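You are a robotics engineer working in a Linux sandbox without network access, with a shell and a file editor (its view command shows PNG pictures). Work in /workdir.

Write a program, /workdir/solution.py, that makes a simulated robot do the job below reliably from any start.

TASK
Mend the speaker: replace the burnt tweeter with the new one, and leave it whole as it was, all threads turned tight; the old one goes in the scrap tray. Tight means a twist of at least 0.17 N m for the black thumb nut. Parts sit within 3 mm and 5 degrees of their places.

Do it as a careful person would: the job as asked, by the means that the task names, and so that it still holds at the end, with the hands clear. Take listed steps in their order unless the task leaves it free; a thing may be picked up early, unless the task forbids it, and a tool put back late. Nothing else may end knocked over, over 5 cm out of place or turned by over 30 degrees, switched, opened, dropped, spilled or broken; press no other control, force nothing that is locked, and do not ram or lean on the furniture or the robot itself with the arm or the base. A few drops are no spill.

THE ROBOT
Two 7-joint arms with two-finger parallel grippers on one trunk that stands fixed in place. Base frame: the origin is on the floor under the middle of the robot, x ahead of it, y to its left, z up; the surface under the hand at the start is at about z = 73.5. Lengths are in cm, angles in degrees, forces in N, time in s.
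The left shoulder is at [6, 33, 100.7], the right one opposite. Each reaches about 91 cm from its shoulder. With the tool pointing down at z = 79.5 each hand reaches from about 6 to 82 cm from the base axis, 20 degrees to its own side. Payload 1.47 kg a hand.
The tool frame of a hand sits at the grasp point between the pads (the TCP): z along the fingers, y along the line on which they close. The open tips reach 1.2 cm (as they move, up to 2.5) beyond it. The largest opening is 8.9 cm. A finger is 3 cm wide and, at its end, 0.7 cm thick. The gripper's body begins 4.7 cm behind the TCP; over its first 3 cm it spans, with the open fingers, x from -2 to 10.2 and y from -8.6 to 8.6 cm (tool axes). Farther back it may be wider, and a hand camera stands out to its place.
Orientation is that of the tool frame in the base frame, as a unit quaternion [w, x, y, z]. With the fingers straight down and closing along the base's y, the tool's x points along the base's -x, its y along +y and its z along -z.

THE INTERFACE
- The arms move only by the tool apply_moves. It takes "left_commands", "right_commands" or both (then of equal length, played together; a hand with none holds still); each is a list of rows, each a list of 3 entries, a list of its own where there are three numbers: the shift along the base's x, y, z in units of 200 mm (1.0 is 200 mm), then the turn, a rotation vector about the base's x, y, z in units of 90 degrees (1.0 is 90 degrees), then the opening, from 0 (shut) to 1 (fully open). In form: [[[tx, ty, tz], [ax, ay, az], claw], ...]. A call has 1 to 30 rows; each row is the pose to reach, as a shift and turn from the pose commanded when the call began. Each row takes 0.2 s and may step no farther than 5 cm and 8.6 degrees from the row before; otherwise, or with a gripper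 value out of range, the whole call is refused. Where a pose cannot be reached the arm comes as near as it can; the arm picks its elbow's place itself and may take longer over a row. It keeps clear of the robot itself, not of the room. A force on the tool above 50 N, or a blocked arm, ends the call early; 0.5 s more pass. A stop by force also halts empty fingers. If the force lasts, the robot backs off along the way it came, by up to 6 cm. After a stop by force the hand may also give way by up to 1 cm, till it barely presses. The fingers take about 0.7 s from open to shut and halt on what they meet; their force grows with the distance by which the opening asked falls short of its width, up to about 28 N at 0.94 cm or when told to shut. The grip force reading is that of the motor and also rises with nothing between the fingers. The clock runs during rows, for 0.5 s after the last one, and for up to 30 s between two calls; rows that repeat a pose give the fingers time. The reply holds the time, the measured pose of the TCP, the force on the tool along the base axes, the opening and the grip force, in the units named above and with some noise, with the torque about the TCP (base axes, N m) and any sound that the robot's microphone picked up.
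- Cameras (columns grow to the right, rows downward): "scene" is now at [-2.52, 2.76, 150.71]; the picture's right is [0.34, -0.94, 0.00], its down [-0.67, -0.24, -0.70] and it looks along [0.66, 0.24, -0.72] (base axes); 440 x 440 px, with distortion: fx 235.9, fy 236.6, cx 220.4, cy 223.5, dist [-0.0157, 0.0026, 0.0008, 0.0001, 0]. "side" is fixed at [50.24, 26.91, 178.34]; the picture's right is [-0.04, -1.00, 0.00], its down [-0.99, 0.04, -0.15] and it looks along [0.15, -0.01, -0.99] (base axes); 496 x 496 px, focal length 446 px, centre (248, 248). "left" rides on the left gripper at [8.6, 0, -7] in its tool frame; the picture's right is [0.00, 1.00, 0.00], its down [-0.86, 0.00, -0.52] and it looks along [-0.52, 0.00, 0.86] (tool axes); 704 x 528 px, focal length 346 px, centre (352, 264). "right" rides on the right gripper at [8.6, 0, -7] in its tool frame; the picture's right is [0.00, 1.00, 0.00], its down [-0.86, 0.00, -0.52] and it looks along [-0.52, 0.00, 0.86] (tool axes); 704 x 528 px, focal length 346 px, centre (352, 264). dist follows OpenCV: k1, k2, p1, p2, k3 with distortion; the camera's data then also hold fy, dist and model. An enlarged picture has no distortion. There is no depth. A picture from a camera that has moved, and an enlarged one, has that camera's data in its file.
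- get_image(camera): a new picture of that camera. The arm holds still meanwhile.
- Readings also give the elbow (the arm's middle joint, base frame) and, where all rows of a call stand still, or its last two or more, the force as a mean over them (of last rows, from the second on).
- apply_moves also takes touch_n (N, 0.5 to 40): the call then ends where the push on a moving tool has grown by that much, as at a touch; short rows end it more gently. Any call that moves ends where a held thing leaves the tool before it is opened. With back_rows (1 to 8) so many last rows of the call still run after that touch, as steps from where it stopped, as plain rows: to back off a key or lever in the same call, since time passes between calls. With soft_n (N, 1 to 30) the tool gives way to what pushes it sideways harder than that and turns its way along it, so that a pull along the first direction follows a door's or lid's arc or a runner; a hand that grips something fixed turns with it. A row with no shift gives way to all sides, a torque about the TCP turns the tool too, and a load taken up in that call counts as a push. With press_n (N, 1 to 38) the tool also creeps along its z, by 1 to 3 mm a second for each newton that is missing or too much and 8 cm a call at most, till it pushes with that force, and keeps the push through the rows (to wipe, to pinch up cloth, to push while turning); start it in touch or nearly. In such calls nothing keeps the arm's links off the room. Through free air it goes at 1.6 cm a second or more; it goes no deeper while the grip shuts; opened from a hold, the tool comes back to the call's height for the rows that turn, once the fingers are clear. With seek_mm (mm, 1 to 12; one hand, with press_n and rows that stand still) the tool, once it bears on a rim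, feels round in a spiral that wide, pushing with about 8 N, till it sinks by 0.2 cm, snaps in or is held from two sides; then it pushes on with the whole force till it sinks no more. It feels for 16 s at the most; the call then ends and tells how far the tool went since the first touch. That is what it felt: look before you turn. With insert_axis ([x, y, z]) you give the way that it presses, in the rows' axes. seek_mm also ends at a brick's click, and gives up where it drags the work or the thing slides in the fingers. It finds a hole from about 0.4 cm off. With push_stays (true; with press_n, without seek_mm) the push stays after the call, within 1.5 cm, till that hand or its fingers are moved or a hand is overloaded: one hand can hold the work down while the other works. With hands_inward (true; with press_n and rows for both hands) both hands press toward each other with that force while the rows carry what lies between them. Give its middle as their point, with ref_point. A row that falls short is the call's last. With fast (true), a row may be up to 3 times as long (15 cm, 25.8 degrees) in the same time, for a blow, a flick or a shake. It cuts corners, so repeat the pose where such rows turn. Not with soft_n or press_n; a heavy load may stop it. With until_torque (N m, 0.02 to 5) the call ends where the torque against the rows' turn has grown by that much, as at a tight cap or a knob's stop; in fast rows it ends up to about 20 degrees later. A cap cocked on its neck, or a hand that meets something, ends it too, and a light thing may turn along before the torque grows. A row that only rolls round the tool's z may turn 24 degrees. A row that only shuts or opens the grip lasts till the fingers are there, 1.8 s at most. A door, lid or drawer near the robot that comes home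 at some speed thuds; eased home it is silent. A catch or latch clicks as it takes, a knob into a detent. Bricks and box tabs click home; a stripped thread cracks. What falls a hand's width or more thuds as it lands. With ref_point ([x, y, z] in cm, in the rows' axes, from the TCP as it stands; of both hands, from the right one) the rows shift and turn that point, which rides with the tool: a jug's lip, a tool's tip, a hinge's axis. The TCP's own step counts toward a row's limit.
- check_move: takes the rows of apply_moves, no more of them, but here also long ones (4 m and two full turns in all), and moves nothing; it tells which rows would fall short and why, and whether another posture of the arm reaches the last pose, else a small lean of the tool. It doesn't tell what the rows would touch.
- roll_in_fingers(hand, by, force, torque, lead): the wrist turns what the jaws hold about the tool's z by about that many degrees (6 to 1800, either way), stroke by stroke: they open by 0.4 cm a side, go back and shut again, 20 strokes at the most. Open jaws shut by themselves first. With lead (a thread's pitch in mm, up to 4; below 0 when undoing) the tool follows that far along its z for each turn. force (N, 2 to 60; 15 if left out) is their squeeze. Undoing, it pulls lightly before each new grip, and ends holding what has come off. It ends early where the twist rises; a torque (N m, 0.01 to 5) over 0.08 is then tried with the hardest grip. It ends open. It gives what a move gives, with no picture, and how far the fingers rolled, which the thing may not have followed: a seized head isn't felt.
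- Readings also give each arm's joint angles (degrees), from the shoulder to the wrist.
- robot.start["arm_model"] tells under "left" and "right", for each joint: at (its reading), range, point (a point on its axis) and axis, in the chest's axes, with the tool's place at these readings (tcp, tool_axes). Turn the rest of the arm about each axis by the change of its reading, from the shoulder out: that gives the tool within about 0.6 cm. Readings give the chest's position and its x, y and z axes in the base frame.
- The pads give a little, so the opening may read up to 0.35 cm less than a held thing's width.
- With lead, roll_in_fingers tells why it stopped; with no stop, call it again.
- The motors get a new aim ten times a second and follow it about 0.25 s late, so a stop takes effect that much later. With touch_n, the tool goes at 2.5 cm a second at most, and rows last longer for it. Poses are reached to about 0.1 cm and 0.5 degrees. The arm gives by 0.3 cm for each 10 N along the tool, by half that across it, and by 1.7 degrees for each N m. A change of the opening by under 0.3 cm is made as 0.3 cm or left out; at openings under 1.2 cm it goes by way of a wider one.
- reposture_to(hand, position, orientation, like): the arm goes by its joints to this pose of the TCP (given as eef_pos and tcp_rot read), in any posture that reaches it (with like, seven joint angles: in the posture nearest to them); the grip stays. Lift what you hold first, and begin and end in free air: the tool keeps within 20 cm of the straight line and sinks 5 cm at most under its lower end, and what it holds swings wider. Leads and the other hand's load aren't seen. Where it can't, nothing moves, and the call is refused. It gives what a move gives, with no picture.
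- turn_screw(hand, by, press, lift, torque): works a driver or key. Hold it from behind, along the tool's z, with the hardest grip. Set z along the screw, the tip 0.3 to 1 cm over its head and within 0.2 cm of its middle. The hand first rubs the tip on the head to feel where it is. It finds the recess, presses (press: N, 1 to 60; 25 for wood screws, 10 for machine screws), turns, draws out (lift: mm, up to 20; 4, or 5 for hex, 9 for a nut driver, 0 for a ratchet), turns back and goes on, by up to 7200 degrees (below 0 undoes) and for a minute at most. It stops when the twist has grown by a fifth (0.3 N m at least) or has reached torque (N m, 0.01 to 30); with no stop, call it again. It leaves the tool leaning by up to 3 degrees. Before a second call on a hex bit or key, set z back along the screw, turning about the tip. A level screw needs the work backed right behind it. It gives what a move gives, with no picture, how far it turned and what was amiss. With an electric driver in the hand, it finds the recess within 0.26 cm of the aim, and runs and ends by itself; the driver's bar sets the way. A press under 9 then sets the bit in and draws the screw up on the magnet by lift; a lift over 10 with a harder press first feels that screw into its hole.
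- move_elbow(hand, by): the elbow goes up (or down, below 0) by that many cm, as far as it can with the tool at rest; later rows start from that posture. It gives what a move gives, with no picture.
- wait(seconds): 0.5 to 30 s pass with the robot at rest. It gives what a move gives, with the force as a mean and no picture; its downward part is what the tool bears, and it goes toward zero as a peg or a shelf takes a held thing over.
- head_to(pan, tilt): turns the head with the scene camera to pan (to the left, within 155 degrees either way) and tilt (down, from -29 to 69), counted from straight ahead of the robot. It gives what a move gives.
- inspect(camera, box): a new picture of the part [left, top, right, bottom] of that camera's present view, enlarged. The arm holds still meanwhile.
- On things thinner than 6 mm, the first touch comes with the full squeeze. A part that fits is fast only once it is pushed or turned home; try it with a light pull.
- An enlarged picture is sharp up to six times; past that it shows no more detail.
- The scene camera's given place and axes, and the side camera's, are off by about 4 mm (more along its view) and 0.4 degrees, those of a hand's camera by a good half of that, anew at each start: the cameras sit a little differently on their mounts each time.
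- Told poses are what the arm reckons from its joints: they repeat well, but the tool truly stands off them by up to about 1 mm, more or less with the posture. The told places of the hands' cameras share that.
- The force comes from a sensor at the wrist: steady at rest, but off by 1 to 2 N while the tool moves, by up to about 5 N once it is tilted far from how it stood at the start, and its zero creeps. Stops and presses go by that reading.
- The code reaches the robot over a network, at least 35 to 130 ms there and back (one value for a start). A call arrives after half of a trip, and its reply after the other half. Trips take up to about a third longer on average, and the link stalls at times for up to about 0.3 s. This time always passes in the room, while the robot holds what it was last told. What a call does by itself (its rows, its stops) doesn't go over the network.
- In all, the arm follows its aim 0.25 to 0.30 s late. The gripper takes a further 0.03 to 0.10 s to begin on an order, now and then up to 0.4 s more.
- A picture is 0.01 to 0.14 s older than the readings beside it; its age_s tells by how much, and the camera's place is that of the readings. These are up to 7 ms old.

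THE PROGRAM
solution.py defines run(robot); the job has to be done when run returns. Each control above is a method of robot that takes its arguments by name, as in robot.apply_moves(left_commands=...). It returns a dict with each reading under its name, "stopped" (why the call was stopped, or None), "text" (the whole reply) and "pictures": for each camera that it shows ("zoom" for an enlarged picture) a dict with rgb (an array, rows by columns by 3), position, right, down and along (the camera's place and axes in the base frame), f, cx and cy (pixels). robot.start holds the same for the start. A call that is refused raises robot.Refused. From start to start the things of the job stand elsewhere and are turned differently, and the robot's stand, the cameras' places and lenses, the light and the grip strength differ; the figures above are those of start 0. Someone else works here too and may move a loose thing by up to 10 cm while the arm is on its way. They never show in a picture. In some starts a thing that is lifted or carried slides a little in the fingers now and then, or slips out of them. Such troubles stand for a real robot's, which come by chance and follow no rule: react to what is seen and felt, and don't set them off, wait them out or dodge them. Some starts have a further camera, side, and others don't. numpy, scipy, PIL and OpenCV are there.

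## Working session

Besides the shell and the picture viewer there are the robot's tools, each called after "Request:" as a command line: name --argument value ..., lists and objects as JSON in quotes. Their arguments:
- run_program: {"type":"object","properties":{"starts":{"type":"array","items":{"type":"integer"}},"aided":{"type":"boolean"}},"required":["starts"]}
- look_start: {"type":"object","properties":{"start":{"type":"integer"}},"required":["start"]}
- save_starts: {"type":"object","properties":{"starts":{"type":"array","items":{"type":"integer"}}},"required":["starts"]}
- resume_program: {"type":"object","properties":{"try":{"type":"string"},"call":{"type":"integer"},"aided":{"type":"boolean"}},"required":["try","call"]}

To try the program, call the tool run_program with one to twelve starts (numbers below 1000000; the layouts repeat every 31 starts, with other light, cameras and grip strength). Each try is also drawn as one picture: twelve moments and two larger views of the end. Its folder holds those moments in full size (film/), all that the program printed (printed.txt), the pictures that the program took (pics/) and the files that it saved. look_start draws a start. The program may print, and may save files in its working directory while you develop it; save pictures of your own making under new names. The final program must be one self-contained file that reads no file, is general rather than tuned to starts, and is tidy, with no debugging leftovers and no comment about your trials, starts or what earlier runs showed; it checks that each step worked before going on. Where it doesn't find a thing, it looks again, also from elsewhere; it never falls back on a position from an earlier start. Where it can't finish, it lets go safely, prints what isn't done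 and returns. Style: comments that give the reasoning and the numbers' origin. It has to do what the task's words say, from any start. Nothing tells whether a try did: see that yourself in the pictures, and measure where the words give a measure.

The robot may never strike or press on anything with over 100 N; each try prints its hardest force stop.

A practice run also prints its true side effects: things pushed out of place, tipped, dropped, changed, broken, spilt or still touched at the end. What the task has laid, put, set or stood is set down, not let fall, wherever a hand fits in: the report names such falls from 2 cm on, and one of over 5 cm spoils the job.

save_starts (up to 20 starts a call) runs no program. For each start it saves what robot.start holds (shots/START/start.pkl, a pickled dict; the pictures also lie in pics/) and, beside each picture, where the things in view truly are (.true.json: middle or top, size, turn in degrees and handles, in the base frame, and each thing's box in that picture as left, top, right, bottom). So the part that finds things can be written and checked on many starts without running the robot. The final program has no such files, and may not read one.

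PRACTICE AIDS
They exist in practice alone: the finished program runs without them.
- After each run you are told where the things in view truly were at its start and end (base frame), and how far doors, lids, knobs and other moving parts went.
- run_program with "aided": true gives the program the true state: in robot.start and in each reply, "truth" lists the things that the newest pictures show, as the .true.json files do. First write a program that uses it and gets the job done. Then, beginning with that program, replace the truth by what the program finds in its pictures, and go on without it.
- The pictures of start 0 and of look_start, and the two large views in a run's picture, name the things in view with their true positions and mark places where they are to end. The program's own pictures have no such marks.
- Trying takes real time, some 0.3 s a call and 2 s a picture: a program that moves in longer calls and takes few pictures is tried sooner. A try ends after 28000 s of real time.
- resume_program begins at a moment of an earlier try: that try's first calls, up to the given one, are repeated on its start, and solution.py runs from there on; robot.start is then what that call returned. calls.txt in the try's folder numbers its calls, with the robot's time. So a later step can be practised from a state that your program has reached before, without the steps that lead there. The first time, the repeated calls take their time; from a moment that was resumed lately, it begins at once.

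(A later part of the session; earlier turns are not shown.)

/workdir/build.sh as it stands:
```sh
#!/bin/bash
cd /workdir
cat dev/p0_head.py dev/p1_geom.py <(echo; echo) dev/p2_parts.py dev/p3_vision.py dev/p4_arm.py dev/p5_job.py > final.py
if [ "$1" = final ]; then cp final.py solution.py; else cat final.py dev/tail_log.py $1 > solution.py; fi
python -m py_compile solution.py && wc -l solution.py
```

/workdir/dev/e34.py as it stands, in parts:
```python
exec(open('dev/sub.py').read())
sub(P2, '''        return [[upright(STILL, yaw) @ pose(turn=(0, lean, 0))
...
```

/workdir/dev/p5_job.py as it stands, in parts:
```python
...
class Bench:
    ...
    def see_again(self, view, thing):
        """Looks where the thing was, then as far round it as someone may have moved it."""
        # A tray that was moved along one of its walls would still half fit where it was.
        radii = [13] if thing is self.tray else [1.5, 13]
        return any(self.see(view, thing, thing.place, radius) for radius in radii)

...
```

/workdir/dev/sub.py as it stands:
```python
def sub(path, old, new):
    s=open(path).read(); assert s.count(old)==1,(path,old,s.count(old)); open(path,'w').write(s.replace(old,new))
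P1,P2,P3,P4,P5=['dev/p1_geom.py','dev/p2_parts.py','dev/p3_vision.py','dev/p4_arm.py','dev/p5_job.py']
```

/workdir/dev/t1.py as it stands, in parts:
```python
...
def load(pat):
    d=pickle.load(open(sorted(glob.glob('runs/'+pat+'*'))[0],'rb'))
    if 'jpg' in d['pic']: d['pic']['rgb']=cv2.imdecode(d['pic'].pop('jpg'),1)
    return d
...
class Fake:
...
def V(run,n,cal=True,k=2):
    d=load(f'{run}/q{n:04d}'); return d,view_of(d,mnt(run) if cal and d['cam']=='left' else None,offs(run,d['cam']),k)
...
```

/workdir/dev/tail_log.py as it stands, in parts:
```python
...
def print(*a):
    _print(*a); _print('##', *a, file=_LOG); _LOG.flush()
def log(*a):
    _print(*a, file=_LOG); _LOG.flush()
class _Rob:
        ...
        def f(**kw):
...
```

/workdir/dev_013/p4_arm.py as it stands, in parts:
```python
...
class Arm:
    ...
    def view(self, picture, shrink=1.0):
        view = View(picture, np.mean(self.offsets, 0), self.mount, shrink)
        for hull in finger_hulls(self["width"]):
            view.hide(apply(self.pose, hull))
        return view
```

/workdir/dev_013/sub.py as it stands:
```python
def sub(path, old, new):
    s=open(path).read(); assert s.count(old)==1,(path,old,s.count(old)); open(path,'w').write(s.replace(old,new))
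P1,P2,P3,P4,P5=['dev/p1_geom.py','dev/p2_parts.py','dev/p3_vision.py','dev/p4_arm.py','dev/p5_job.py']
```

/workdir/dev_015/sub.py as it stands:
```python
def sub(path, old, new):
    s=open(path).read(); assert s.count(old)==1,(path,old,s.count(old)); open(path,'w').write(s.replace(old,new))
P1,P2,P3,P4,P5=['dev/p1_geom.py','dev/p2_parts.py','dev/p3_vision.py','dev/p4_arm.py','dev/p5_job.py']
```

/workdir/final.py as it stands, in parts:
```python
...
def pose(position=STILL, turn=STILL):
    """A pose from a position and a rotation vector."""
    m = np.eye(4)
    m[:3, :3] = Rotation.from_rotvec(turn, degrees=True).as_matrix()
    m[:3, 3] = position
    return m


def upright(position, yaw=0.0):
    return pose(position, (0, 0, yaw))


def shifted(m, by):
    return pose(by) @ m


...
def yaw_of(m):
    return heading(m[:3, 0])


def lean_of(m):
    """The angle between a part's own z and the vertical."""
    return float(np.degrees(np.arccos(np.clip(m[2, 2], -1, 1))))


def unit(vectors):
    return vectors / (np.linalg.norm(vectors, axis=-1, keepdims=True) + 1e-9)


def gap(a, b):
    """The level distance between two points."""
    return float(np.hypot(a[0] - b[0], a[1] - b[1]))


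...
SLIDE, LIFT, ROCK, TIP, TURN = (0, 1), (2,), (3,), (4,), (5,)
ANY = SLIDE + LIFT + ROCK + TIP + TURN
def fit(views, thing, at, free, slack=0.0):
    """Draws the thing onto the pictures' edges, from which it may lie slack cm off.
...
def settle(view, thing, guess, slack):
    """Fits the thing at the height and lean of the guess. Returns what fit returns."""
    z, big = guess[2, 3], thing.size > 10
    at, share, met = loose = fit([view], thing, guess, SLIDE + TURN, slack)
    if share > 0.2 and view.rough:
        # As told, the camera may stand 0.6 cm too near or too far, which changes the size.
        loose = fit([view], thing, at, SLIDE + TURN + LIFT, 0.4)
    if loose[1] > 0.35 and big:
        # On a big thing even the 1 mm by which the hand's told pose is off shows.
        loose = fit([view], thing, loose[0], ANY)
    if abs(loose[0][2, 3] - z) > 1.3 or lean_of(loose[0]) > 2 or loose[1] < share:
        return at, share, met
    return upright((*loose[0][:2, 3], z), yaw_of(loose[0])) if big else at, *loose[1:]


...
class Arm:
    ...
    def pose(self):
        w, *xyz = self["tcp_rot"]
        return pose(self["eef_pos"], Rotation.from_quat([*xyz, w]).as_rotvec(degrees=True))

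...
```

Request:
run_program --starts '[137,141,142,145,147,148,149,150,151,152,153,132]'

```text
start 137: the program ran to its end; ended at 761 s after 427 calls; force stops 0; side effects: none; picture: runs/021_start137/film.png
truly, at the start (base frame, cm): cherry wall speaker middle [71.4, 14.5, 78.3], turned -108.0 degrees; new tweeter middle [69.8, -15.8, 75.1], turned 138.0 degrees; aluminium face plate middle [73.5, 20.9, 81.7], turned -108.0 degrees; black thumb nut middle [69.3, 22.4, 83.1], turned -108.0 degrees; black thumb nut middle [77.8, 19.5, 83.1], turned -108.0 degrees; burnt tweeter middle [73.5, 20.9, 80.8], turned -108.0 degrees; scrap top [66.0, 39.5, 73.9], turned -90.0 degrees; scrap tray middle [66.0, 39.5, 74.7], turned -90.0 degrees
truly, at the end (base frame, cm): cherry wall speaker middle [70.9, 15.0, 78.3], turned -107.0 degrees; new tweeter middle [72.8, 21.5, 80.8], turned 159.0 degrees; aluminium face plate middle [72.9, 21.5, 81.7], turned -107.0 degrees; black thumb nut middle [68.6, 22.8, 83.1], turned 17.0 degrees; black thumb nut middle [77.2, 20.1, 83.1], turned 41.0 degrees; burnt tweeter middle [66.0, 39.6, 75.5], turned -87.0 degrees; scrap top [66.1, 39.5, 73.9], turned -90.0 degrees; scrap tray middle [66.1, 39.5, 74.7], turned -90.0 degrees; leaflet middle [95.4, 35.6, 86.8], turned -89.0 degrees
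Done: find the speaker, the tray and the new tweeter.
Done: measure the speaker.
Done: take off the near nut.
Done: take off the far nut.
Done: take off the face plate.
Done: put the burnt tweeter in the scrap tray.
Done: put the new tweeter in.
Done: put the face plate back.
Done: screw the far nut tight.
Done: screw the near nut tight.
Done: slide the speaker back.

start 141: the program ran to its end; ended at 690 s after 388 calls; force stops 0; side effects: none; picture: runs/021_start141/film.png
truly, at the start (base frame, cm): cherry wall speaker middle [72.9, 13.7, 78.3], turned -78.0 degrees; new tweeter middle [56.7, 2.9, 75.1], turned -71.0 degrees; aluminium face plate middle [71.4, 20.4, 81.7], turned -78.0 degrees; black thumb nut middle [67.1, 19.4, 83.1], turned -78.0 degrees; black thumb nut middle [75.8, 21.3, 83.1], turned -78.0 degrees; burnt tweeter middle [71.4, 20.4, 80.8], turned -78.0 degrees; scrap top [66.0, 39.5, 73.9], turned -90.0 degrees; scrap tray middle [66.0, 39.5, 74.7], turned -90.0 degrees
truly, at the end (base frame, cm): cherry wall speaker middle [72.3, 13.9, 78.3], turned -76.0 degrees; new tweeter middle [70.6, 20.5, 80.8], turned -26.0 degrees; aluminium face plate middle [70.6, 20.5, 81.7], turned -76.0 degrees; black thumb nut middle [66.3, 19.4, 83.1], turned 52.0 degrees; black thumb nut middle [75.0, 21.6, 83.1], turned 51.0 degrees; burnt tweeter middle [65.9, 39.4, 75.5], turned -56.0 degrees; scrap top [66.1, 39.5, 73.9], turned -90.0 degrees; scrap tray middle [66.1, 39.5, 74.7], turned -90.0 degrees; leaflet middle [98.9, 38.7, 86.8], turned -95.0 degrees
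Done: find the speaker, the tray and the new tweeter.
Done: measure the speaker.
Done: take off the near nut.
Done: take off the far nut.
Done: take off the face plate.
Done: put the burnt tweeter in the scrap tray.
Done: put the new tweeter in.
Done: put the face plate back.
Done: screw the far nut tight.
Done: screw the near nut tight.
Done: slide the speaker back.

start 142: the program ran to its end; ended at 678 s after 367 calls; force stops 0; side effects: none; picture: runs/021_start142/film.png
truly, at the start (base frame, cm): cherry wall speaker middle [67.8, 11.9, 78.3], turned -97.0 degrees; new tweeter middle [51.2, 11.5, 75.1], turned 124.0 degrees; aluminium face plate middle [68.7, 18.6, 81.7], turned -97.0 degrees; black thumb nut middle [64.2, 19.2, 83.1], turned -97.0 degrees; black thumb nut middle [73.1, 18.0, 83.1], turned -97.0 degrees; burnt tweeter middle [68.7, 18.6, 80.8], turned -97.0 degrees; scrap top [66.0, 44.5, 73.9], turned -90.0 degrees; scrap tray middle [66.0, 44.5, 74.7], turned -90.0 degrees
truly, at the end (base frame, cm): cherry wall speaker middle [67.8, 11.9, 78.3], turned -97.0 degrees; new tweeter middle [68.7, 18.6, 80.8], turned 147.0 degrees; aluminium face plate middle [68.7, 18.7, 81.7], turned -97.0 degrees; black thumb nut middle [64.2, 19.2, 83.1], turned 150.0 degrees; black thumb nut middle [73.1, 18.1, 83.1], turned 121.0 degrees; burnt tweeter middle [65.9, 44.4, 75.5], turned -71.0 degrees; scrap top [66.0, 44.5, 73.9], turned -90.0 degrees; scrap tray middle [66.0, 44.5, 74.7], turned -90.0 degrees; leaflet middle [95.7, 46.0, 86.8], turned -97.0 degrees
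Done: find the speaker, the tray and the new tweeter.
Done: measure the speaker.
Done: take off the near nut.
Done: take off the far nut.
Done: take off the face plate.
Done: put the burnt tweeter in the scrap tray.
Done: put the new tweeter in.
Done: put the face plate back.
Done: screw the far nut tight.
Done: screw the near nut tight.
Done: slide the speaker back.

start 145: the program ran to its end; ended at 677 s after 375 calls; force stops 0; side effects: none; picture: runs/021_start145/film.png
truly, at the start (base frame, cm): cherry wall speaker middle [69.7, 15.9, 78.3], turned -93.0 degrees; new tweeter middle [60.6, -9.0, 75.1], turned -49.0 degrees; aluminium face plate middle [70.1, 22.7, 81.7], turned -93.0 degrees; black thumb nut middle [65.6, 22.9, 83.1], turned -93.0 degrees; black thumb nut middle [74.6, 22.4, 83.1], turned -93.0 degrees; burnt tweeter middle [70.1, 22.7, 80.8], turned -93.0 degrees; scrap top [66.0, 39.5, 73.9], turned -90.0 degrees
truly, at the end (base frame, cm): cherry wall speaker middle [69.7, 15.9, 78.3], turned -93.0 degrees; new tweeter middle [70.1, 22.8, 80.8], turned -22.0 degrees; aluminium face plate middle [70.0, 22.7, 81.7], turned -93.0 degrees; black thumb nut middle [65.5, 23.0, 83.1], turned 169.0 degrees; black thumb nut middle [74.5, 22.5, 83.1], turned 51.0 degrees; burnt tweeter middle [65.9, 39.4, 75.5], turned -72.0 degrees; scrap top [66.0, 39.5, 73.9], turned -90.0 degrees; scrap tray middle [66.0, 39.5, 74.7], turned -90.0 degrees; leaflet middle [97.0, 34.5, 86.8], turned -81.0 degrees
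Done: find the speaker, the tray and the new tweeter.
Done: measure the speaker.
Done: take off the near nut.
Done: take off the far nut.
Done: take off the face plate.
Done: put the burnt tweeter in the scrap tray.
Done: put the new tweeter in.
Done: put the face plate back.
Done: screw the far nut tight.
Done: screw the near nut tight.
Done: slide the speaker back.

start 147: the program ran to its end; ended at 708 s after 399 calls; force stops 0; side effects: none; picture: runs/021_start147/film.png
truly, at the start (base frame, cm): cherry wall speaker middle [74.2, 13.5, 78.3], turned -60.0 degrees; new tweeter middle [68.1, -9.4, 75.1], turned -29.0 degrees; aluminium face plate middle [70.8, 19.4, 81.7], turned -60.0 degrees; black thumb nut middle [66.9, 17.2, 83.1], turned -60.0 degrees; black thumb nut middle [74.7, 21.7, 83.1], turned -60.0 degrees; burnt tweeter middle [70.8, 19.4, 80.8], turned -60.0 degrees; scrap top [71.0, 39.5, 73.9], turned -90.0 degrees; scrap tray middle [71.0, 39.5, 74.7], turned -90.0 degrees
truly, at the end (base frame, cm): cherry wall speaker middle [74.1, 13.6, 78.3], turned -60.0 degrees; new tweeter middle [70.7, 19.4, 80.8], turned 33.0 degrees; aluminium face plate middle [70.8, 19.4, 81.7], turned -60.0 degrees; black thumb nut middle [66.8, 17.2, 83.1], turned 73.0 degrees; black thumb nut middle [74.6, 21.7, 83.1], turned 82.0 degrees; burnt tweeter middle [71.2, 39.6, 75.5], turned -40.0 degrees; scrap top [71.0, 39.5, 73.9], turned -90.0 degrees; scrap tray middle [71.0, 39.5, 74.7], turned -90.0 degrees
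Done: find the speaker, the tray and the new tweeter.
Done: measure the speaker.
Done: take off the near nut.
Done: take off the far nut.
Done: take off the face plate.
Done: put the burnt tweeter in the scrap tray.
Done: put the new tweeter in.
Done: put the face plate back.
Done: screw the far nut tight.
Done: screw the near nut tight.
Done: slide the speaker back.

start 148: the program ran to its end; ended at 731 s after 425 calls; force stops 0; side effects: none; picture: runs/021_start148/film.png
truly, at the start (base frame, cm): cherry wall speaker middle [68.9, 5.5, 78.3], turned -98.0 degrees; new tweeter middle [72.7, -13.5, 75.1], turned -158.0 degrees; aluminium face plate middle [69.9, 12.2, 81.7], turned -98.0 degrees; black thumb nut middle [65.4, 12.8, 83.1], turned -98.0 degrees; black thumb nut middle [74.3, 11.6, 83.1], turned -98.0 degrees; burnt tweeter middle [69.9, 12.2, 80.8], turned -98.0 degrees; scrap top [66.0, 39.5, 73.9], turned -90.0 degrees; scrap tray middle [66.0, 39.5, 74.7], turned -90.0 degrees
truly, at the end (base frame, cm): cherry wall speaker middle [68.4, 6.0, 78.3], turned -97.0 degrees; new tweeter middle [69.2, 12.7, 80.8], turned -142.0 degrees; aluminium face plate middle [69.3, 12.7, 81.7], turned -97.0 degrees; black thumb nut middle [64.8, 13.3, 83.1], turned -11.0 degrees; black thumb nut middle [73.7, 12.1, 83.1], turned 21.0 degrees; burnt tweeter middle [66.1, 39.6, 75.5], turned -74.0 degrees; scrap top [66.0, 39.5, 73.9], turned -90.0 degrees; scrap tray middle [66.0, 39.5, 74.7], turned -90.0 degrees; leaflet middle [97.7, 36.4, 86.8], turned -82.0 degrees; leaflet middle [98.6, -12.0, 86.8], turned 90.0 degrees
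Done: find the speaker, the tray and the new tweeter.
Done: measure the speaker.
Done: take off the near nut.
Done: take off the far nut.
Done: take off the face plate.
Done: put the burnt tweeter in the scrap tray.
Done: put the new tweeter in.
Done: put the face plate back.
Done: screw the far nut tight.
Done: screw the near nut tight.
Done: slide the speaker back.

start 149: the program ran to its end; ended at 917 s after 494 calls; force stops 0; side effects: none; picture: runs/021_start149/film.png
truly, at the start (base frame, cm): cherry wall speaker middle [71.5, 11.5, 78.3], turned -88.0 degrees; new tweeter middle [80.0, -11.7, 75.1], turned 39.0 degrees; aluminium face plate middle [71.3, 18.3, 81.7], turned -88.0 degrees; black thumb nut middle [66.8, 18.2, 83.1], turned -88.0 degrees; black thumb nut middle [75.8, 18.5, 83.1], turned -88.0 degrees; burnt tweeter middle [71.3, 18.3, 80.8], turned -88.0 degrees; scrap top [66.0, 39.5, 73.9], turned -90.0 degrees
truly, at the end (base frame, cm): cherry wall speaker middle [70.9, 11.9, 78.3], turned -87.0 degrees; new tweeter middle [70.5, 18.7, 80.8], turned 99.0 degrees; aluminium face plate middle [70.6, 18.7, 81.7], turned -87.0 degrees; black thumb nut middle [66.0, 18.5, 83.1], turned 74.0 degrees; black thumb nut middle [75.0, 18.9, 83.1], turned 48.0 degrees; burnt tweeter middle [65.9, 39.3, 75.5], turned -75.0 degrees; scrap top [66.0, 39.5, 73.9], turned -90.0 degrees; scrap tray middle [66.0, 39.5, 74.7], turned -90.0 degrees; leaflet middle [94.6, 48.5, 86.8], turned -87.0 degrees
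Done: find the speaker, the tray and the new tweeter.
Done: measure the speaker.
Done: take off the near nut.
Done: take off the far nut.
Done: take off the face plate.
Trouble: the burnt tweeter slipped out of the fingers.
Done: put the burnt tweeter in the scrap tray.
Done: put the new tweeter in.
Trouble: the face plate slipped out of the fingers.
Done: put the face plate back.
Done: screw the far nut tight.
Done: screw the near nut tight.
Done: slide the speaker back.

start 150: the program ran to its end; ended at 697 s after 390 calls; force stops 0; side effects: none; picture: runs/021_start150/film.png
truly, at the start (base frame, cm): cherry wall speaker middle [67.8, 10.9, 78.3], turned -100.0 degrees; new tweeter middle [59.1, -13.3, 75.1], turned -62.0 degrees; aluminium face plate middle [69.0, 17.6, 81.7], turned -100.0 degrees; black thumb nut middle [64.6, 18.4, 83.1], turned -100.0 degrees; black thumb nut middle [73.4, 16.8, 83.1], turned -100.0 degrees; burnt tweeter middle [69.0, 17.6, 80.8], turned -100.0 degrees; scrap top [66.0, 39.5, 73.9], turned -90.0 degrees; scrap tray middle [66.0, 39.5, 74.7], turned -90.0 degrees
truly, at the end (base frame, cm): cherry wall speaker middle [67.8, 10.9, 78.3], turned -100.0 degrees; new tweeter middle [69.0, 17.7, 80.8], turned -27.0 degrees; aluminium face plate middle [69.0, 17.6, 81.7], turned -100.0 degrees; black thumb nut middle [64.5, 18.4, 83.1], turned -48.0 degrees; black thumb nut middle [73.4, 16.9, 83.1], turned 40.0 degrees; burnt tweeter middle [66.0, 39.4, 75.5], turned -79.0 degrees; scrap top [66.0, 39.5, 73.9], turned -90.0 degrees; scrap tray middle [66.0, 39.5, 74.7], turned -90.0 degrees
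Done: find the speaker, the tray and the new tweeter.
Done: measure the speaker.
Done: take off the near nut.
Done: take off the far nut.
Done: take off the face plate.
Done: put the burnt tweeter in the scrap tray.
Done: put the new tweeter in.
Done: put the face plate back.
Done: screw the far nut tight.
Done: screw the near nut tight.
Done: slide the speaker back.

start 151: the program ran to its end; ended at 763 s after 429 calls; force stops 0; side effects: none; picture: runs/021_start151/film.png
truly, at the start (base frame, cm): cherry wall speaker middle [68.1, 15.8, 78.3], turned -126.0 degrees; new tweeter middle [60.8, -7.4, 75.1], turned 65.0 degrees; aluminium face plate middle [72.1, 21.2, 81.7], turned -126.0 degrees; black thumb nut middle [68.5, 23.9, 83.1], turned -126.0 degrees; black thumb nut middle [75.8, 18.6, 83.1], turned -126.0 degrees; burnt tweeter middle [72.1, 21.3, 80.8], turned -126.0 degrees; scrap top [66.0, 44.5, 73.9], turned -90.0 degrees; scrap tray middle [66.0, 44.5, 74.7], turned -90.0 degrees
truly, at the end (base frame, cm): cherry wall speaker middle [67.6, 16.2, 78.3], turned -125.0 degrees; new tweeter middle [71.5, 21.8, 80.8], turned 67.0 degrees; aluminium face plate middle [71.5, 21.7, 81.7], turned -125.0 degrees; black thumb nut middle [67.8, 24.3, 83.1], turned 41.0 degrees; black thumb nut middle [75.1, 19.2, 83.1], turned 131.0 degrees; burnt tweeter middle [66.0, 44.3, 75.5], turned -98.0 degrees; scrap top [66.0, 44.5, 73.9], turned -90.0 degrees; scrap tray middle [66.0, 44.5, 74.7], turned -90.0 degrees; leaflet middle [94.8, 56.1, 86.8], turned -75.0 degrees; leaflet middle [98.6, -7.0, 86.8], turned 90.0 degrees
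Done: find the speaker, the tray and the new tweeter.
Trouble: the speaker isn't where it was.
Trouble: the speaker isn't where it was.
Trouble: the speaker isn't where it was.
Done: measure the speaker.
Done: take off the near nut.
Done: take off the far nut.
Done: take off the face plate.
Done: put the burnt tweeter in the scrap tray.
Done: put the new tweeter in.
Done: put the face plate back.
Done: screw the far nut tight.
Done: screw the near nut tight.
Done: slide the speaker back.

start 152: the program ran to its end; ended at 718 s after 398 calls; force stops 0; side effects: none; picture: runs/021_start152/film.png
truly, at the start (base frame, cm): cherry wall speaker middle [71.9, 23.8, 78.3], turned -73.0 degrees; new tweeter middle [76.5, -1.1, 75.1], turned 18.0 degrees; aluminium face plate middle [69.8, 30.3, 81.7], turned -73.0 degrees; black thumb nut middle [65.5, 29.0, 83.1], turned -73.0 degrees; black thumb nut middle [74.1, 31.7, 83.1], turned -73.0 degrees; burnt tweeter middle [69.8, 30.3, 80.8], turned -73.0 degrees; scrap top [66.0, 49.5, 73.9], turned -90.0 degrees
truly, at the end (base frame, cm): cherry wall speaker middle [71.8, 23.9, 78.3], turned -72.0 degrees; new tweeter middle [69.7, 30.3, 80.8], turned 68.0 degrees; aluminium face plate middle [69.8, 30.3, 81.7], turned -72.0 degrees; black thumb nut middle [65.5, 29.0, 83.1], turned 71.0 degrees; black thumb nut middle [74.0, 31.7, 83.1], turned 56.0 degrees; burnt tweeter middle [66.0, 49.6, 75.5], turned -57.0 degrees; scrap top [66.1, 49.5, 73.9], turned -90.0 degrees; scrap tray middle [66.1, 49.5, 74.7], turned -90.0 degrees
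Done: find the speaker, the tray and the new tweeter.
Done: measure the speaker.
Done: take off the near nut.
Done: take off the far nut.
Done: take off the face plate.
Done: put the burnt tweeter in the scrap tray.
Done: put the new tweeter in.
Done: put the face plate back.
Done: screw the far nut tight.
Done: screw the near nut tight.
Done: slide the speaker back.

start 153: the program ran to its end; ended at 724 s after 424 calls; force stops 0; side effects: none; picture: runs/021_start153/film.png
truly, at the start (base frame, cm): cherry wall speaker middle [70.3, 16.8, 78.3], turned -107.0 degrees; new tweeter middle [67.0, -9.2, 75.1], turned 84.0 degrees; aluminium face plate middle [72.3, 23.3, 81.7], turned -107.0 degrees; black thumb nut middle [68.0, 24.6, 83.1], turned -107.0 degrees; black thumb nut middle [76.6, 22.0, 83.1], turned -107.0 degrees; burnt tweeter middle [72.3, 23.3, 80.8], turned -107.0 degrees; scrap top [66.0, 39.5, 73.9], turned -90.0 degrees; scrap tray middle [66.0, 39.5, 74.7], turned -90.0 degrees
truly, at the end (base frame, cm): cherry wall speaker middle [69.6, 17.2, 78.3], turned -105.0 degrees; new tweeter middle [71.4, 23.8, 80.8], turned 103.0 degrees; aluminium face plate middle [71.5, 23.8, 81.7], turned -105.0 degrees; black thumb nut middle [67.1, 24.9, 83.1], turned 22.0 degrees; black thumb nut middle [75.8, 22.6, 83.1], turned 48.0 degrees; burnt tweeter middle [66.1, 39.4, 75.5], turned -83.0 degrees; scrap top [66.0, 39.5, 73.9], turned -90.0 degrees; scrap tray middle [66.0, 39.5, 74.7], turned -90.0 degrees; leaflet middle [97.2, 50.9, 86.8], turned -80.0 degrees
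Done: find the speaker, the tray and the new tweeter.
Trouble: the speaker isn't where it was.
Done: measure the speaker.
Done: take off the near nut.
Done: take off the far nut.
Done: take off the face plate.
Done: put the burnt tweeter in the scrap tray.
Done: put the new tweeter in.
Done: put the face plate back.
Done: screw the far nut tight.
Done: screw the near nut tight.
Done: slide the speaker back.

start 132: the program ran to its end; ended at 740 s after 430 calls; force stops 0; side effects: none; picture: runs/021_start132/film.png
truly, at the start (base frame, cm): cherry wall speaker middle [70.2, 15.0, 78.3], turned -144.0 degrees; new tweeter middle [73.7, -14.8, 75.1], turned 12.0 degrees; aluminium face plate middle [75.7, 19.0, 81.7], turned -144.0 degrees; black thumb nut middle [73.1, 22.6, 83.1], turned -144.0 degrees; black thumb nut middle [78.3, 15.3, 83.1], turned -144.0 degrees; burnt tweeter middle [75.7, 19.0, 80.8], turned -144.0 degrees; scrap top [66.0, 44.5, 73.9], turned -90.0 degrees
truly, at the end (base frame, cm): cherry wall speaker middle [69.5, 15.3, 78.3], turned -144.0 degrees; new tweeter middle [74.9, 19.4, 80.8], turned 55.0 degrees; aluminium face plate middle [75.0, 19.3, 81.7], turned -144.0 degrees; black thumb nut middle [72.4, 22.9, 83.1], turned -27.0 degrees; black thumb nut middle [77.7, 15.7, 83.1], turned -10.0 degrees; burnt tweeter middle [66.1, 44.3, 75.5], turned -119.0 degrees; scrap top [66.0, 44.5, 73.9], turned -90.0 degrees; scrap tray middle [66.0, 44.5, 74.7], turned -90.0 degrees; leaflet middle [98.6, -7.0, 86.8], turned 90.0 degrees
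Done: find the speaker, the tray and the new tweeter.
Done: measure the speaker.
Done: take off the near nut.
Done: take off the far nut.
Done: take off the face plate.
Done: put the burnt tweeter in the scrap tray.
Done: put the new tweeter in.
Done: put the face plate back.
Done: screw the far nut tight.
Done: screw the near nut tight.
Done: slide the speaker back.
```

```bash
cd /workdir && for s in 151 153; do awk '/Done: measure/{exit} {print}' runs/021_start$s/log.txt | grep "see speaker\|cal\|##\|get_image" | cut -c1-150; done
```

```text
3 get_image look<look_out<survey
    see speaker 42 True [72.07 20.95 81.  ] -36.0 [0.99, 0.99, 0.75, 0.75]  TRUE []
5 get_image look<look_out<survey
    see speaker 42 True [72.41 20.84 81.  ] -36.0 [1.0, 1.0, 0.85, 0.6]  TRUE []
7 get_image look<look_out<hunt<survey
    see speaker 1.5 True [72.11 20.92 81.  ] -36.0 [0.99, 0.99, 0.99, 0.99]  TRUE []
9 get_image look<look_out<hunt<survey
    see speaker 1.5 True [72.33 20.86 81.  ] -36.1 [1.0, 1.0, 0.87, 0.6]  TRUE []
11 get_image look<look_out<hunt<survey
    see speaker 1.5 True [71.96 21.07 81.  ] -36.0 [0.99, 0.99, 0.4, 0.38]  TRUE []
## Done: find the speaker, the tray and the new tweeter.
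15 get_image look<study_speaker
    see speaker 1.5 False [0.51, 0.5, 0.35, 0.18]  TRUE []
    see speaker 13 True [72.2  20.93 81.  ] -36.0 [0.75, 0.51, 0.5, 0.41]  TRUE []
17 get_image look<study_speaker
    see speaker 1.5 False [0.52, 0.52, 0.51, 0.39]  TRUE []
    see speaker 13 False [0.58, 0.57, 0.56, 0.52]  TRUE []
20 get_image look<look_out<hunt<study_speaker
    see speaker 25.6 True [72.07 21.02 81.  ] -36.0 [0.99, 0.99, 0.99, 0.99]  TRUE []
## Trouble: the speaker isn't where it was.
23 get_image look<study_speaker
    see speaker 1.5 True [72.21 20.96 81.  ] -36.0 [0.99, 0.99, 0.99, 0.99]  TRUE []
25 get_image look<study_speaker
    see speaker 1.5 False [0.55, 0.53, 0.52, 0.41]  TRUE []
    see speaker 13 True [71.89 21.09 81.  ] -36.0 [0.99, 0.99, 0.41, 0.39]  TRUE []
27 get_image look<study_speaker
    see speaker 1.5 True [72.32 20.94 81.  ] -36.0 [0.98, 0.98, 0.5, 0.5]  TRUE []
29 get_image look<study_speaker
    see speaker 1.5 True [72.42 21.29 81.  ] -36.1 [0.99, 0.99, 0.99, 0.99]  TRUE []
31 get_image look<study_speaker
    see speaker 1.5 False [0.5, 0.49, 0.49, 0.48]  TRUE []
    see speaker 13 False [0.5, 0.5, 0.49, 0.49]  TRUE []
34 get_image look<look_out<hunt<study_speaker
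    see speaker 25.6 True [72.08 20.94 81.  ] -36.0 [0.99, 0.99, 0.51, 0.5]  TRUE []
## Trouble: the speaker isn't where it was.
37 get_image look<study_speaker
    see speaker 1.5 True [72.23 20.9  81.  ] -36.0 [0.98, 0.98, 0.98, 0.98]  TRUE []
39 get_image look<study_speaker
    see speaker 1.5 False [0.51, 0.51, 0.51, 0.42]  TRUE []
    see speaker 13 False [0.58, 0.58, 0.58, 0.51]  TRUE []
41 get_image look<look_out<hunt<study_speaker
    see speaker 25.6 True [72.1  21.01 81.  ] -36.0 [0.99, 0.99, 0.99, 0.99]  TRUE []
## Trouble: the speaker isn't where it was.
44 get_image look<study_speaker
    see speaker 1.5 True [72.2  20.98 81.  ] -36.0 [0.98, 0.98, 0.98, 0.98]  TRUE []
46 get_image look<study_speaker
    see speaker 1.5 False [0.54, 0.53, 0.51, 0.4]  TRUE []
    see speaker 13 True [71.87 21.09 81.  ] -36.0 [0.99, 0.99, 0.58, 0.58]  TRUE []
48 get_image look<study_speaker
    see speaker 1.5 True [72.31 20.92 81.  ] -36.0 [0.98, 0.98, 0.52, 0.51]  TRUE []
50 get_image look<study_speaker
    see speaker 1.5 True [72.41 21.29 81.  ] -36.1 [0.99, 0.99, 0.98, 0.98]  TRUE []
52 get_image look<study_speaker
    see speaker 1.5 False [0.5, 0.48, 0.48, 0.46]  TRUE []
    see speaker 13 True [72.29 20.95 81.  ] -35.9 [0.96, 0.92, 0.5, 0.48]  TRUE []
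    cal [-0.18 -0.28  0.71] [-0.09 -0.16  0.3 ] [72.18 21.19 81.  ] -36.33199586880812 0.26197784209281455
3 get_image look<look_out<survey
    see speaker 42 True [72.52 23.5  81.  ] -16.6 [0.99, 0.99, 0.75, 0.75]  TRUE []
5 get_image look<look_out<survey
    see speaker 42 True [72.36 23.5  81.  ] -16.6 [1.0, 1.0, 1.0, 1.0]  TRUE []
7 get_image look<look_out<hunt<survey
    see speaker 1.5 True [72.54 23.47 81.  ] -16.6 [0.99, 0.99, 0.99, 0.99]  TRUE []
9 get_image look<look_out<hunt<survey
    see speaker 1.5 True [72.39 23.54 81.  ] -16.6 [1.0, 1.0, 0.72, 0.71]  TRUE []
11 get_image look<look_out<hunt<survey
    see speaker 1.5 True [72.51 23.39 81.  ] -16.7 [0.99, 0.99, 0.99, 0.99]  TRUE []
## Done: find the speaker, the tray and the new tweeter.
15 get_image look<study_speaker
    see speaker 1.5 False [0.6, 0.6, 0.6, 0.6]  TRUE []
    see speaker 13 False [0.6, 0.6, 0.6, 0.59]  TRUE []
17 get_image look<look_out<hunt<study_speaker
    see speaker 25.6 True [72.41 23.45 81.  ] -16.7 [0.99, 0.99, 0.99, 0.99]  TRUE []
## Trouble: the speaker isn't where it was.
20 get_image look<study_speaker
    see speaker 1.5 True [72.3  23.48 81.  ] -16.7 [0.98, 0.98, 0.98, 0.98]  TRUE []
22 get_image look<study_speaker
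    see speaker 1.5 True [72.52 23.26 81.  ] -16.7 [0.98, 0.98, 0.98, 0.98]  TRUE []
24 get_image look<study_speaker
    see speaker 1.5 True [72.27 23.45 81.  ] -16.7 [0.98, 0.98, 0.56, 0.56]  TRUE []
26 get_image look<study_speaker
    see speaker 1.5 True [72.04 23.2  81.  ] -16.7 [0.99, 0.99, 0.99, 0.99]  TRUE []
28 get_image look<study_speaker
    see speaker 1.5 True [72.22 23.49 81.  ] -16.7 [0.95, 0.95, 0.94, 0.94]  TRUE []
    cal [ 0.21  0.09 -0.43] [-0.27  0.04  0.1 ] [72.29 23.24 81.  ] -16.763907135951094 0.2604702785060743
```

View /workdir/runs/021_start149/film.png

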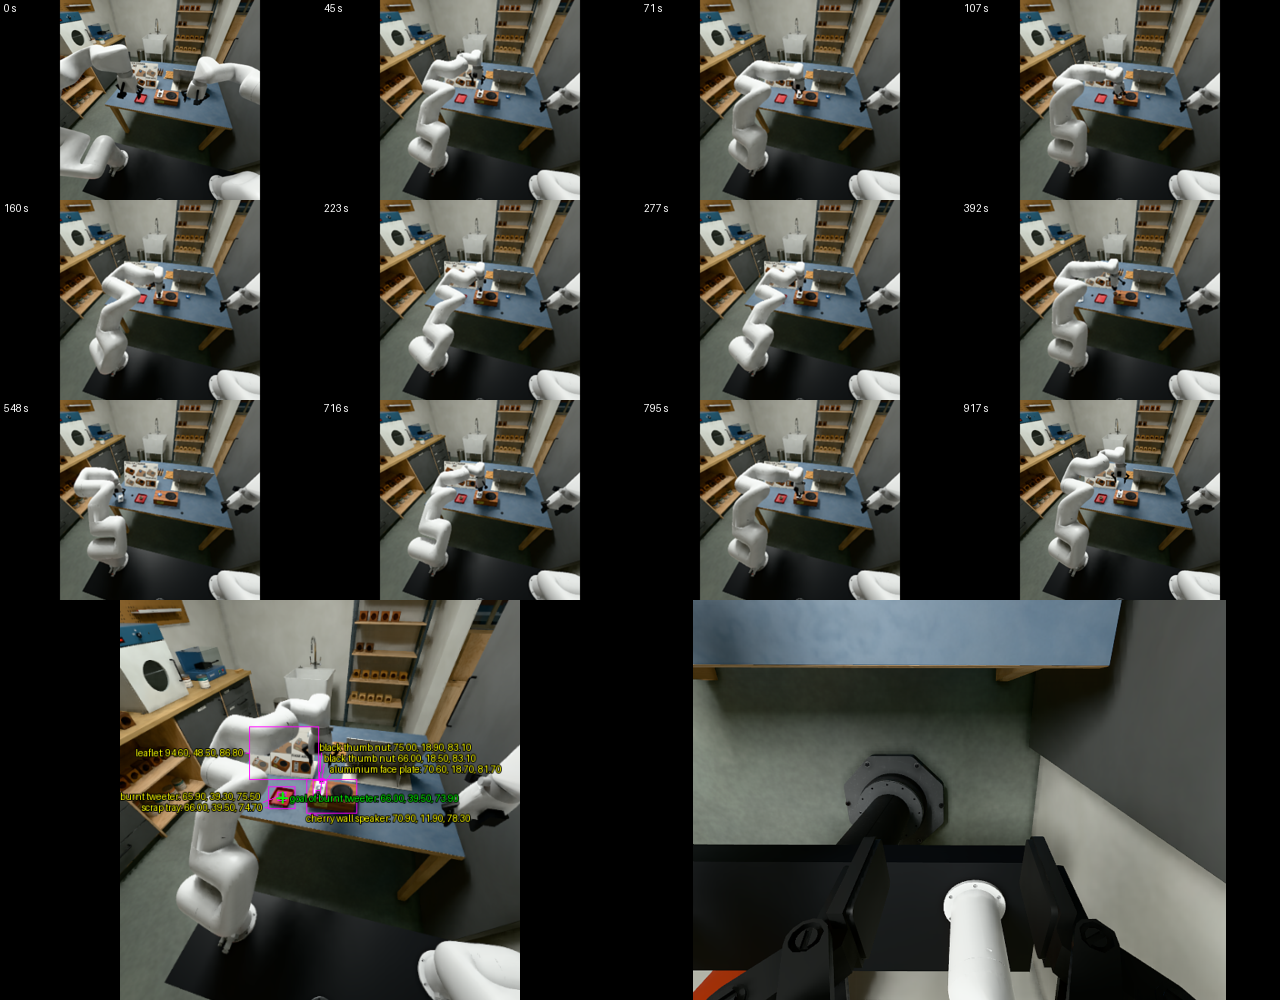

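```bash
cd /workdir && grep -h "    cal" runs/0[12][0-9]_*/log.txt | awk '{print}' | sed 's/\[ */[/g' | awk -F'[][]' '{split($2,a," "); printf "%s ", a[3]} END{print ""}'; cat > dev/t36.py <<'EOF'
exec(open('dev/t1.py').read())
import re
from multiprocessing import Pool
def make(nearers,slack):
  def settle(view, thing, guess, slack0):
    z, big = guess[2, 3], thing.size > 10
    at, share, met = loose = fit([view], thing, guess, SLIDE + TURN, slack0)
    if share > 0.2 and view.rough:
        sight = unit(view.eye - at[:3, 3])
        loose = max((fit([view], thing, shifted(at, n * sight), SLIDE + TURN + LIFT, slack) for n in nearers), key=lambda f: f[2])
    if loose[1] > 0.35 and big:
        loose = fit([view], thing, loose[0], ANY)
    if abs(loose[0][2, 3] - z) > 1.5 or lean_of(loose[0]) > 2 or loose[1] < share:
        return at, share, met
    return upright((*loose[0][:2, 3], z), yaw_of(loose[0])) if big else at, *loose[1:]
  return settle
def one(run):
    global settle
    ns=[int(l.split()[0]) for l in open(f'runs/{run}/log.txt') if 'get_image look<study_speaker' in l][:5]
    m,sp,_=pickle.load(open(f'runs/{run}/cal.pkl','rb')); out=[]
    for var in eval(sys.argv[2]):
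        settle=make(*var); bad=tot=0; rng=np.random.default_rng(1); t0=time.time()
        for n in ns:
            for dz in (-0.9,0.9):
                d,v=V(run,n,cal=False); v.camera=v.told@m@pose((*rng.normal(0,.25,2),dz),rng.normal(0,.25,3))
                b=Bench(Fake(d['last'])); b.speaker.at=shifted(sp,(*rng.normal(0,.3,2),0)); ok=b.see_again(v,b.speaker)
                tot+=1; bad+=not(ok and gap(b.speaker.place,sp[:3,3])<1.2)
        out.append(f'{bad}/{tot} {time.time()-t0:.0f}s')
    return run,out
if __name__=='__main__':
    with Pool(2) as p:
        for run,out in p.imap(one,[r[5:] for r in sorted(glob.glob('runs/'+sys.argv[1]))]): print(run,out,flush=True)
EOF
OMP_NUM_THREADS=1 timeout 570 python dev/t36.py '021_start1[35]*' '[((0,),.4),((0,-.7,.7),.4),((0,-.8,.8),.7)]'
```

```text
-0.1 -0.09 -1.48 -0.02 0.18 -0.12 0.17 -0.08 -0.07 -0.01 -0.6 0.01 0.18 0.19 -0.54 -0.04 0.04 -0.25 -0.09 0.05 0.2 0.01 -0.02 -0.58 -0.2 0.32 -0.07 -0.09 -0.09 -0.29 -0.54 0.03 -0.06 -0.01 -0.02 -0.59 0.05 -0.19 -0.08 -0.55 0.05 -0.06 0.01 -0.21 0.18 -0.22 -0.09 0.03 0.22 0.04 -0.06 -0.16 -0.41 0.24 -0.32 -0.17 -0.24 0. 0.71 0.36 -0.43 
021_start132 ['3/10 5s', '1/10 6s', '0/10 5s']
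021_start137 ['6/10 7s', '2/10 6s', '1/10 5s']
021_start150 ['6/10 8s', '1/10 6s', '1/10 6s']
021_start151 ['4/10 6s', '0/10 5s', '0/10 5s']
021_start152 ['7/10 8s', '2/10 6s', '1/10 6s']
021_start153 ['9/10 10s', '0/10 5s', '0/10 5s']
```

```bash
cd /workdir && sed -i 's/tot+=1; bad+=not(ok and gap(b.speaker.place,sp\[:3,3\])<1.2)/tot+=1; bad+=not(ok and gap(b.speaker.place,sp[:3,3])<1.6)/' dev/t36.py && OMP_NUM_THREADS=1 timeout 570 python dev/t36.py '021_start*' '[((0,-.8,.8),.7),((0,-1,1),.7),((0,-.6,.6,-1.2,1.2),.5)]'
```

```text
021_start132 ['0/10 5s', '0/10 5s', '0/10 7s']
021_start137 ['1/10 5s', '1/10 5s', '2/10 8s']
021_start141 ['0/10 5s', '0/10 5s', '0/10 7s']
021_start142 ['0/10 5s', '0/10 5s', '0/10 8s']
021_start145 ['0/10 5s', '0/10 5s', '1/10 7s']
021_start147 ['0/10 5s', '0/10 5s', '0/10 7s']
021_start148 ['1/10 6s', '1/10 5s', '1/10 8s']
021_start149 ['0/10 5s', '0/10 5s', '0/10 7s']
021_start150 ['1/10 6s', '1/10 6s', '1/10 8s']
021_start151 ['0/10 5s', '0/10 5s', '0/10 7s']
021_start152 ['1/10 5s', '1/10 6s', '1/10 7s']
021_start153 ['0/10 5s', '0/10 5s', '0/10 7s']
```

```bash
cd /workdir && sed -e 's/^    if abs(loose\[0\]\[2, 3\] - z) > 1.5/    LOG.append((round(float(share),2),round(float(loose[1]),2),round(float(loose[0][2,3]-z),2),round(lean_of(loose[0]),1)))\n&/' -e 's/^import re/import re; LOG=[]/' -e 's/b=Bench(Fake/LOG.clear(); b=Bench(Fake/' -e 's/^                tot+=1;/                if not ok or gap(b.speaker.place,sp[:3,3])>1.6: print(run,ns.index(n),dz,ok,gap(b.speaker.place,sp[:3,3]),LOG)\n&/' dev/t36.py > dev/t37.py && OMP_NUM_THREADS=1 timeout 570 python dev/t37.py '021_start*' '[((0,-.8,.8),.7)]' | grep -v "/10"
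```

```text
021_start137 4 -0.9 False 0.30581003331290274 [(0.2, 0.2, 0.0, 0.0), (0.16, 0.16, 0.0, 0.0), (0.36, 0.39, 0.77, 0.3), (0.2, 0.2, 0.0, 0.0), (0.19, 0.19, 0.0, 0.0), (0.16, 0.16, 0.0, 0.0)]
021_start148 0 -0.9 False 0.20947843140412425 [(0.39, 0.55, -0.53, 0.2), (0.47, 0.53, 0.59, 2.3), (0.39, 0.55, -0.53, 0.2), (0.2, 0.24, -0.55, 0.0), (0.14, 0.14, 0.0, 0.0), (0.47, 0.53, 0.59, 2.3)]
021_start152 0 -0.9 False 0.2094784314041229 [(0.25, 0.54, 0.78, 0.5), (0.49, 0.55, 0.62, 1.8), (0.5, 0.54, 0.62, 1.9), (0.17, 0.17, 0.0, 0.0), (0.14, 0.14, 0.0, 0.0), (0.49, 0.55, 0.62, 1.8)]
021_start150 0 -0.9 False 0.2094784314041229 [(0.27, 0.57, 0.68, 1.0), (0.54, 0.55, -0.02, 0.3), (0.44, 0.58, -0.6, 0.1), (0.25, 0.44, 0.7, 0.9), (0.27, 0.33, -0.39, 0.0), (0.54, 0.55, -0.02, 0.3)]
```

```bash
cd /workdir && sed -i -e 's/n \* sight), SLIDE + TURN + LIFT, slack)/n * sight), ANY if big else SLIDE + TURN + LIFT, slack)/' -e 's/if share > 0.2 and view.rough/if share > 0.15 and view.rough/' dev/t37.py && OMP_NUM_THREADS=1 timeout 570 python dev/t37.py '021_start*' '[((0,-.8,.8),.7)]' | cut -c1-250
```

```text
021_start132 ['0/10 5s']
021_start137 ['1/10 7s']
021_start141 ['0/10 5s']
021_start142 ['0/10 5s']
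021_start145 ['1/10 8s']
021_start147 ['0/10 5s']
021_start148 ['1/10 6s']
021_start149 ['1/10 6s']
021_start150 ['1/10 7s']
021_start151 ['0/10 5s']
021_start152 ['1/10 7s']
021_start153 ['0/10 6s']
021_start137 0 -0.9 False 0.2094784314041229 [(0.42, 0.53, 0.63, 1.5), (0.49, 0.67, 0.31, 2.0), (0.49, 0.66, 0.3, 2.1), (0.2, 0.33, -0.02, 4.2), (0.21, 0.25, 0.2, 3.7), (0.49, 0.67, 0.31, 2.0)]
021_start148 0 -0.9 False 0.20947843140412425 [(0.39, 0.52, 0.21, 5.8), (0.47, 0.65, -0.48, 4.7), (0.39, 0.51, 0.2, 5.9), (0.2, 0.27, 0.17, 6.5), (0.14, 0.14, 0.0, 0.0), (0.47, 0.65, -0.48, 4.7)]
021_start150 0 -0.9 False 0.2094784314041229 [(0.27, 0.58, -0.59, 5.5), (0.54, 0.67, -0.6, 4.5), (0.44, 0.57, 0.41, 3.1), (0.25, 0.41, -0.45, 3.6), (0.27, 0.36, 0.12, 6.8), (0.54, 0.67, -0.6, 4.5)]
021_start145 0 -0.9 False 0.2094784314041229 [(0.4, 0.55, -0.52, 0.1), (0.49, 0.66, -0.51, 4.7), (0.42, 0.54, -0.52, 0.2), (0.16, 0.24, -0.29, 0.9), (0.21, 0.45, 0.76, 0.1), (0.49, 0.66, -0.51, 4.7)]
021_start149 0 -0.9 False 0.2094784314041229 [(0.39, 0.56, 0.18, 6.4), (0.47, 0.65, -0.49, 4.8), (0.4, 0.55, 0.2, 6.1), (0.16, 0.2, -0.22, 1.1), (0.14, 0.14, 0.0, 0.0), (0.47, 0.65, -0.49, 4.8)]
021_start152 0 -0.9 False 0.2094784314041229 [(0.25, 0.53, 0.38, 3.9), (0.49, 0.66, -0.24, 4.2), (0.5, 0.66, -0.25, 4.2), (0.17, 0.31, 0.26, 2.9), (0.14, 0.14, 0.0, 0.0), (0.49, 0.66, -0.24, 4.2)]
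```

```bash
cd /workdir && cat > dev/e35.py <<'EOF'
exec(open('dev/sub.py').read())
sub(P3, """    if share > 0.2 and view.rough:
        # As told, the camera may stand 0.6 cm too near or too far, which changes the size.
        loose = fit([view], thing, at, SLIDE + TURN + LIFT, 0.4)
""", """    if share > 0.15 and view.rough:
        # As told, the camera may stand 0.8 cm too near or too far. That changes the size, of a
        # big thing by more than one fit makes up for.
        sight = unit(view.eye - at[:3, 3])
        starts = [shifted(at, nearer * sight) for nearer in ((0, -0.8, 0.8) if big else (0,))]
        loose = max((fit([view], thing, start, SLIDE + TURN + LIFT, 0.7 if big else 0.4)
                     for start in starts), key=lambda found: found[2])
""")
sub(P3, "- z) > 1.3 or", "- z) > 1.5 or")
EOF
python dev/e35.py && ./build.sh && grep -h "see new tweeter 42\|see scrap tray 42\|see new tweeter [23]" runs/021_*/log.txt | cut -c1-110 | head -60
```

```text
1675 solution.py
    see scrap tray 42 True [65.91 44.18 73.5 ] -0.1 [0.95, 0.95, 0.82, 0.78]  TRUE []
    see new tweeter 42 True [ 73.87 -14.97  75.3 ] 0.0 [0.94, 0.93, 0.93, 0.92]  TRUE []
    see new tweeter 2.5 True [ 55.05 -10.96  75.3 ] 24.2 [0.98, 0.96, 0.96, 0.94]  TRUE []
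    see scrap tray 42 True [65.66 39.67 73.5 ] -0.7 [0.96, 0.95, 0.8, 0.74]  TRUE []
    see new tweeter 42 True [ 69.11 -15.39  75.3 ] 0.0 [0.93, 0.92, 0.92, 0.91]  TRUE []
    see new tweeter 2.5 True [ 55.46 -11.04  75.3 ] 24.0 [0.98, 0.98, 0.97, 0.73]  TRUE []
    see scrap tray 42 True [65.48 39.14 73.5 ] -0.2 [0.94, 0.94, 0.76, 0.69]  TRUE []
    see new tweeter 42 False [0.56, 0.54, 0.53, 0.51]  TRUE []
    see new tweeter 42 False [0.44, 0.44, 0.38, 0.34]  TRUE []
    see new tweeter 33.6 False []  TRUE []
    see new tweeter 32.0 True [56.39  2.77 75.3 ] 0.0 [0.93, 0.93, 0.92, 0.89]  TRUE []
    see scrap tray 42 True [66.13 44.07 73.5 ] -0.2 [0.94, 0.93, 0.81, 0.71]  TRUE []
    see new tweeter 42 False [0.52, 0.49, 0.49, 0.44]  TRUE []
    see new tweeter 42 True [51.44 12.15 75.3 ] 0.0 [0.97, 0.97, 0.95, 0.86]  TRUE []
    see scrap tray 42 True [66.09 39.6  73.5 ] -0.3 [0.96, 0.94, 0.78, 0.76]  TRUE []
    see new tweeter 42 False [0.47, 0.47, 0.47, 0.45]  TRUE []
    see new tweeter 42 False []  TRUE []
    see new tweeter 33.6 False []  TRUE []
    see new tweeter 32.0 True [60.87 -8.93 75.3 ] 0.0 [0.91, 0.91, 0.91, 0.91]  TRUE []
    see scrap tray 42 True [70.67 38.93 73.5 ] -0.1 [0.95, 0.94, 0.91, 0.64]  TRUE []
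    see new tweeter 42 False [0.53, 0.53, 0.53, 0.52]  TRUE []
    see new tweeter 42 False []  TRUE []
    see new tweeter 33.6 False []  TRUE []
    see new tweeter 32.0 True [67.8  -9.51 75.3 ] 0.0 [0.92, 0.92, 0.91, 0.89]  TRUE []
    see new tweeter 2.5 True [60.64  3.46 75.3 ] 0.0 [0.97, 0.97, 0.31, 0.3]  TRUE []
    see scrap tray 42 True [65.76 39.36 73.5 ] -0.1 [0.94, 0.94, 0.84, 0.77]  TRUE []
    see new tweeter 42 True [ 72.57 -13.26  75.3 ] 0.0 [0.83, 0.83, 0.83, 0.83]  TRUE []
    see new tweeter 2.5 True [ 54.39 -11.63  75.3 ] 24.0 [0.97, 0.96, 0.5, 0.48]  TRUE []
    see scrap tray 42 True [65.8  39.74 73.5 ] -0.4 [0.95, 0.94, 0.83, 0.79]  TRUE []
    see new tweeter 42 False [0.45, 0.45, 0.42, 0.42]  TRUE []
    see new tweeter 42 False []  TRUE []
    see new tweeter 33.6 False []  TRUE []
    see new tweeter 32.0 True [ 79.9 -11.4  75.3] 0.0 [0.9, 0.9, 0.87, 0.87]  TRUE []
    see new tweeter 2.5 True [55.55  0.09 75.3 ] 0.0 [0.97, 0.96, 0.94, 0.8]  TRUE []
    see scrap tray 42 True [65.94 39.34 73.5 ] -0.5 [0.97, 0.96, 0.84, 0.77]  TRUE []
    see new tweeter 42 False [0.57, 0.52, 0.5, 0.49]  TRUE []
    see new tweeter 42 False []  TRUE []
    see new tweeter 33.6 False []  TRUE []
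    see new tweeter 32.0 True [ 59.27 -12.94  75.3 ] 0.0 [0.93, 0.93, 0.93, 0.93]  TRUE []
    see scrap tray 42 True [65.93 44.56 73.5 ] 0.2 [0.95, 0.82, 0.79, 0.76]  TRUE []
    see new tweeter 42 False [0.54, 0.52, 0.5, 0.5]  TRUE []
    see new tweeter 42 False []  TRUE []
    see new tweeter 33.6 False []  TRUE []
    see new tweeter 32.0 True [60.65 -7.79 75.3 ] 0.0 [0.93, 0.93, 0.93, 0.93]  TRUE []
    see scrap tray 42 True [66.2  49.44 73.5 ] -0.4 [0.94, 0.83, 0.83, 0.79]  TRUE []
    see new tweeter 42 True [76.69 -1.29 75.3 ] 0.0 [0.84, 0.83, 0.83, 0.83]  TRUE []
    see new tweeter 2.5 True [64.07  1.94 75.3 ] 0.0 [0.95, 0.93, 0.29, 0.26]  TRUE []
    see scrap tray 42 True [66.13 39.43 73.5 ] 0.1 [0.95, 0.94, 0.81, 0.72]  TRUE []
    see new tweeter 42 False [0.91, 0.87, 0.55, 0.55]  TRUE []
    see new tweeter 42 False []  TRUE []
    see new tweeter 33.6 False []  TRUE []
    see new tweeter 32.0 True [67.32 -9.04 75.3 ] 0.0 [0.93, 0.93, 0.93, 0.9]  TRUE []
    see new tweeter 2.5 True [56.57 -9.58 75.3 ] 0.0 [0.96, 0.95, 0.31, 0.3]  TRUE []
```

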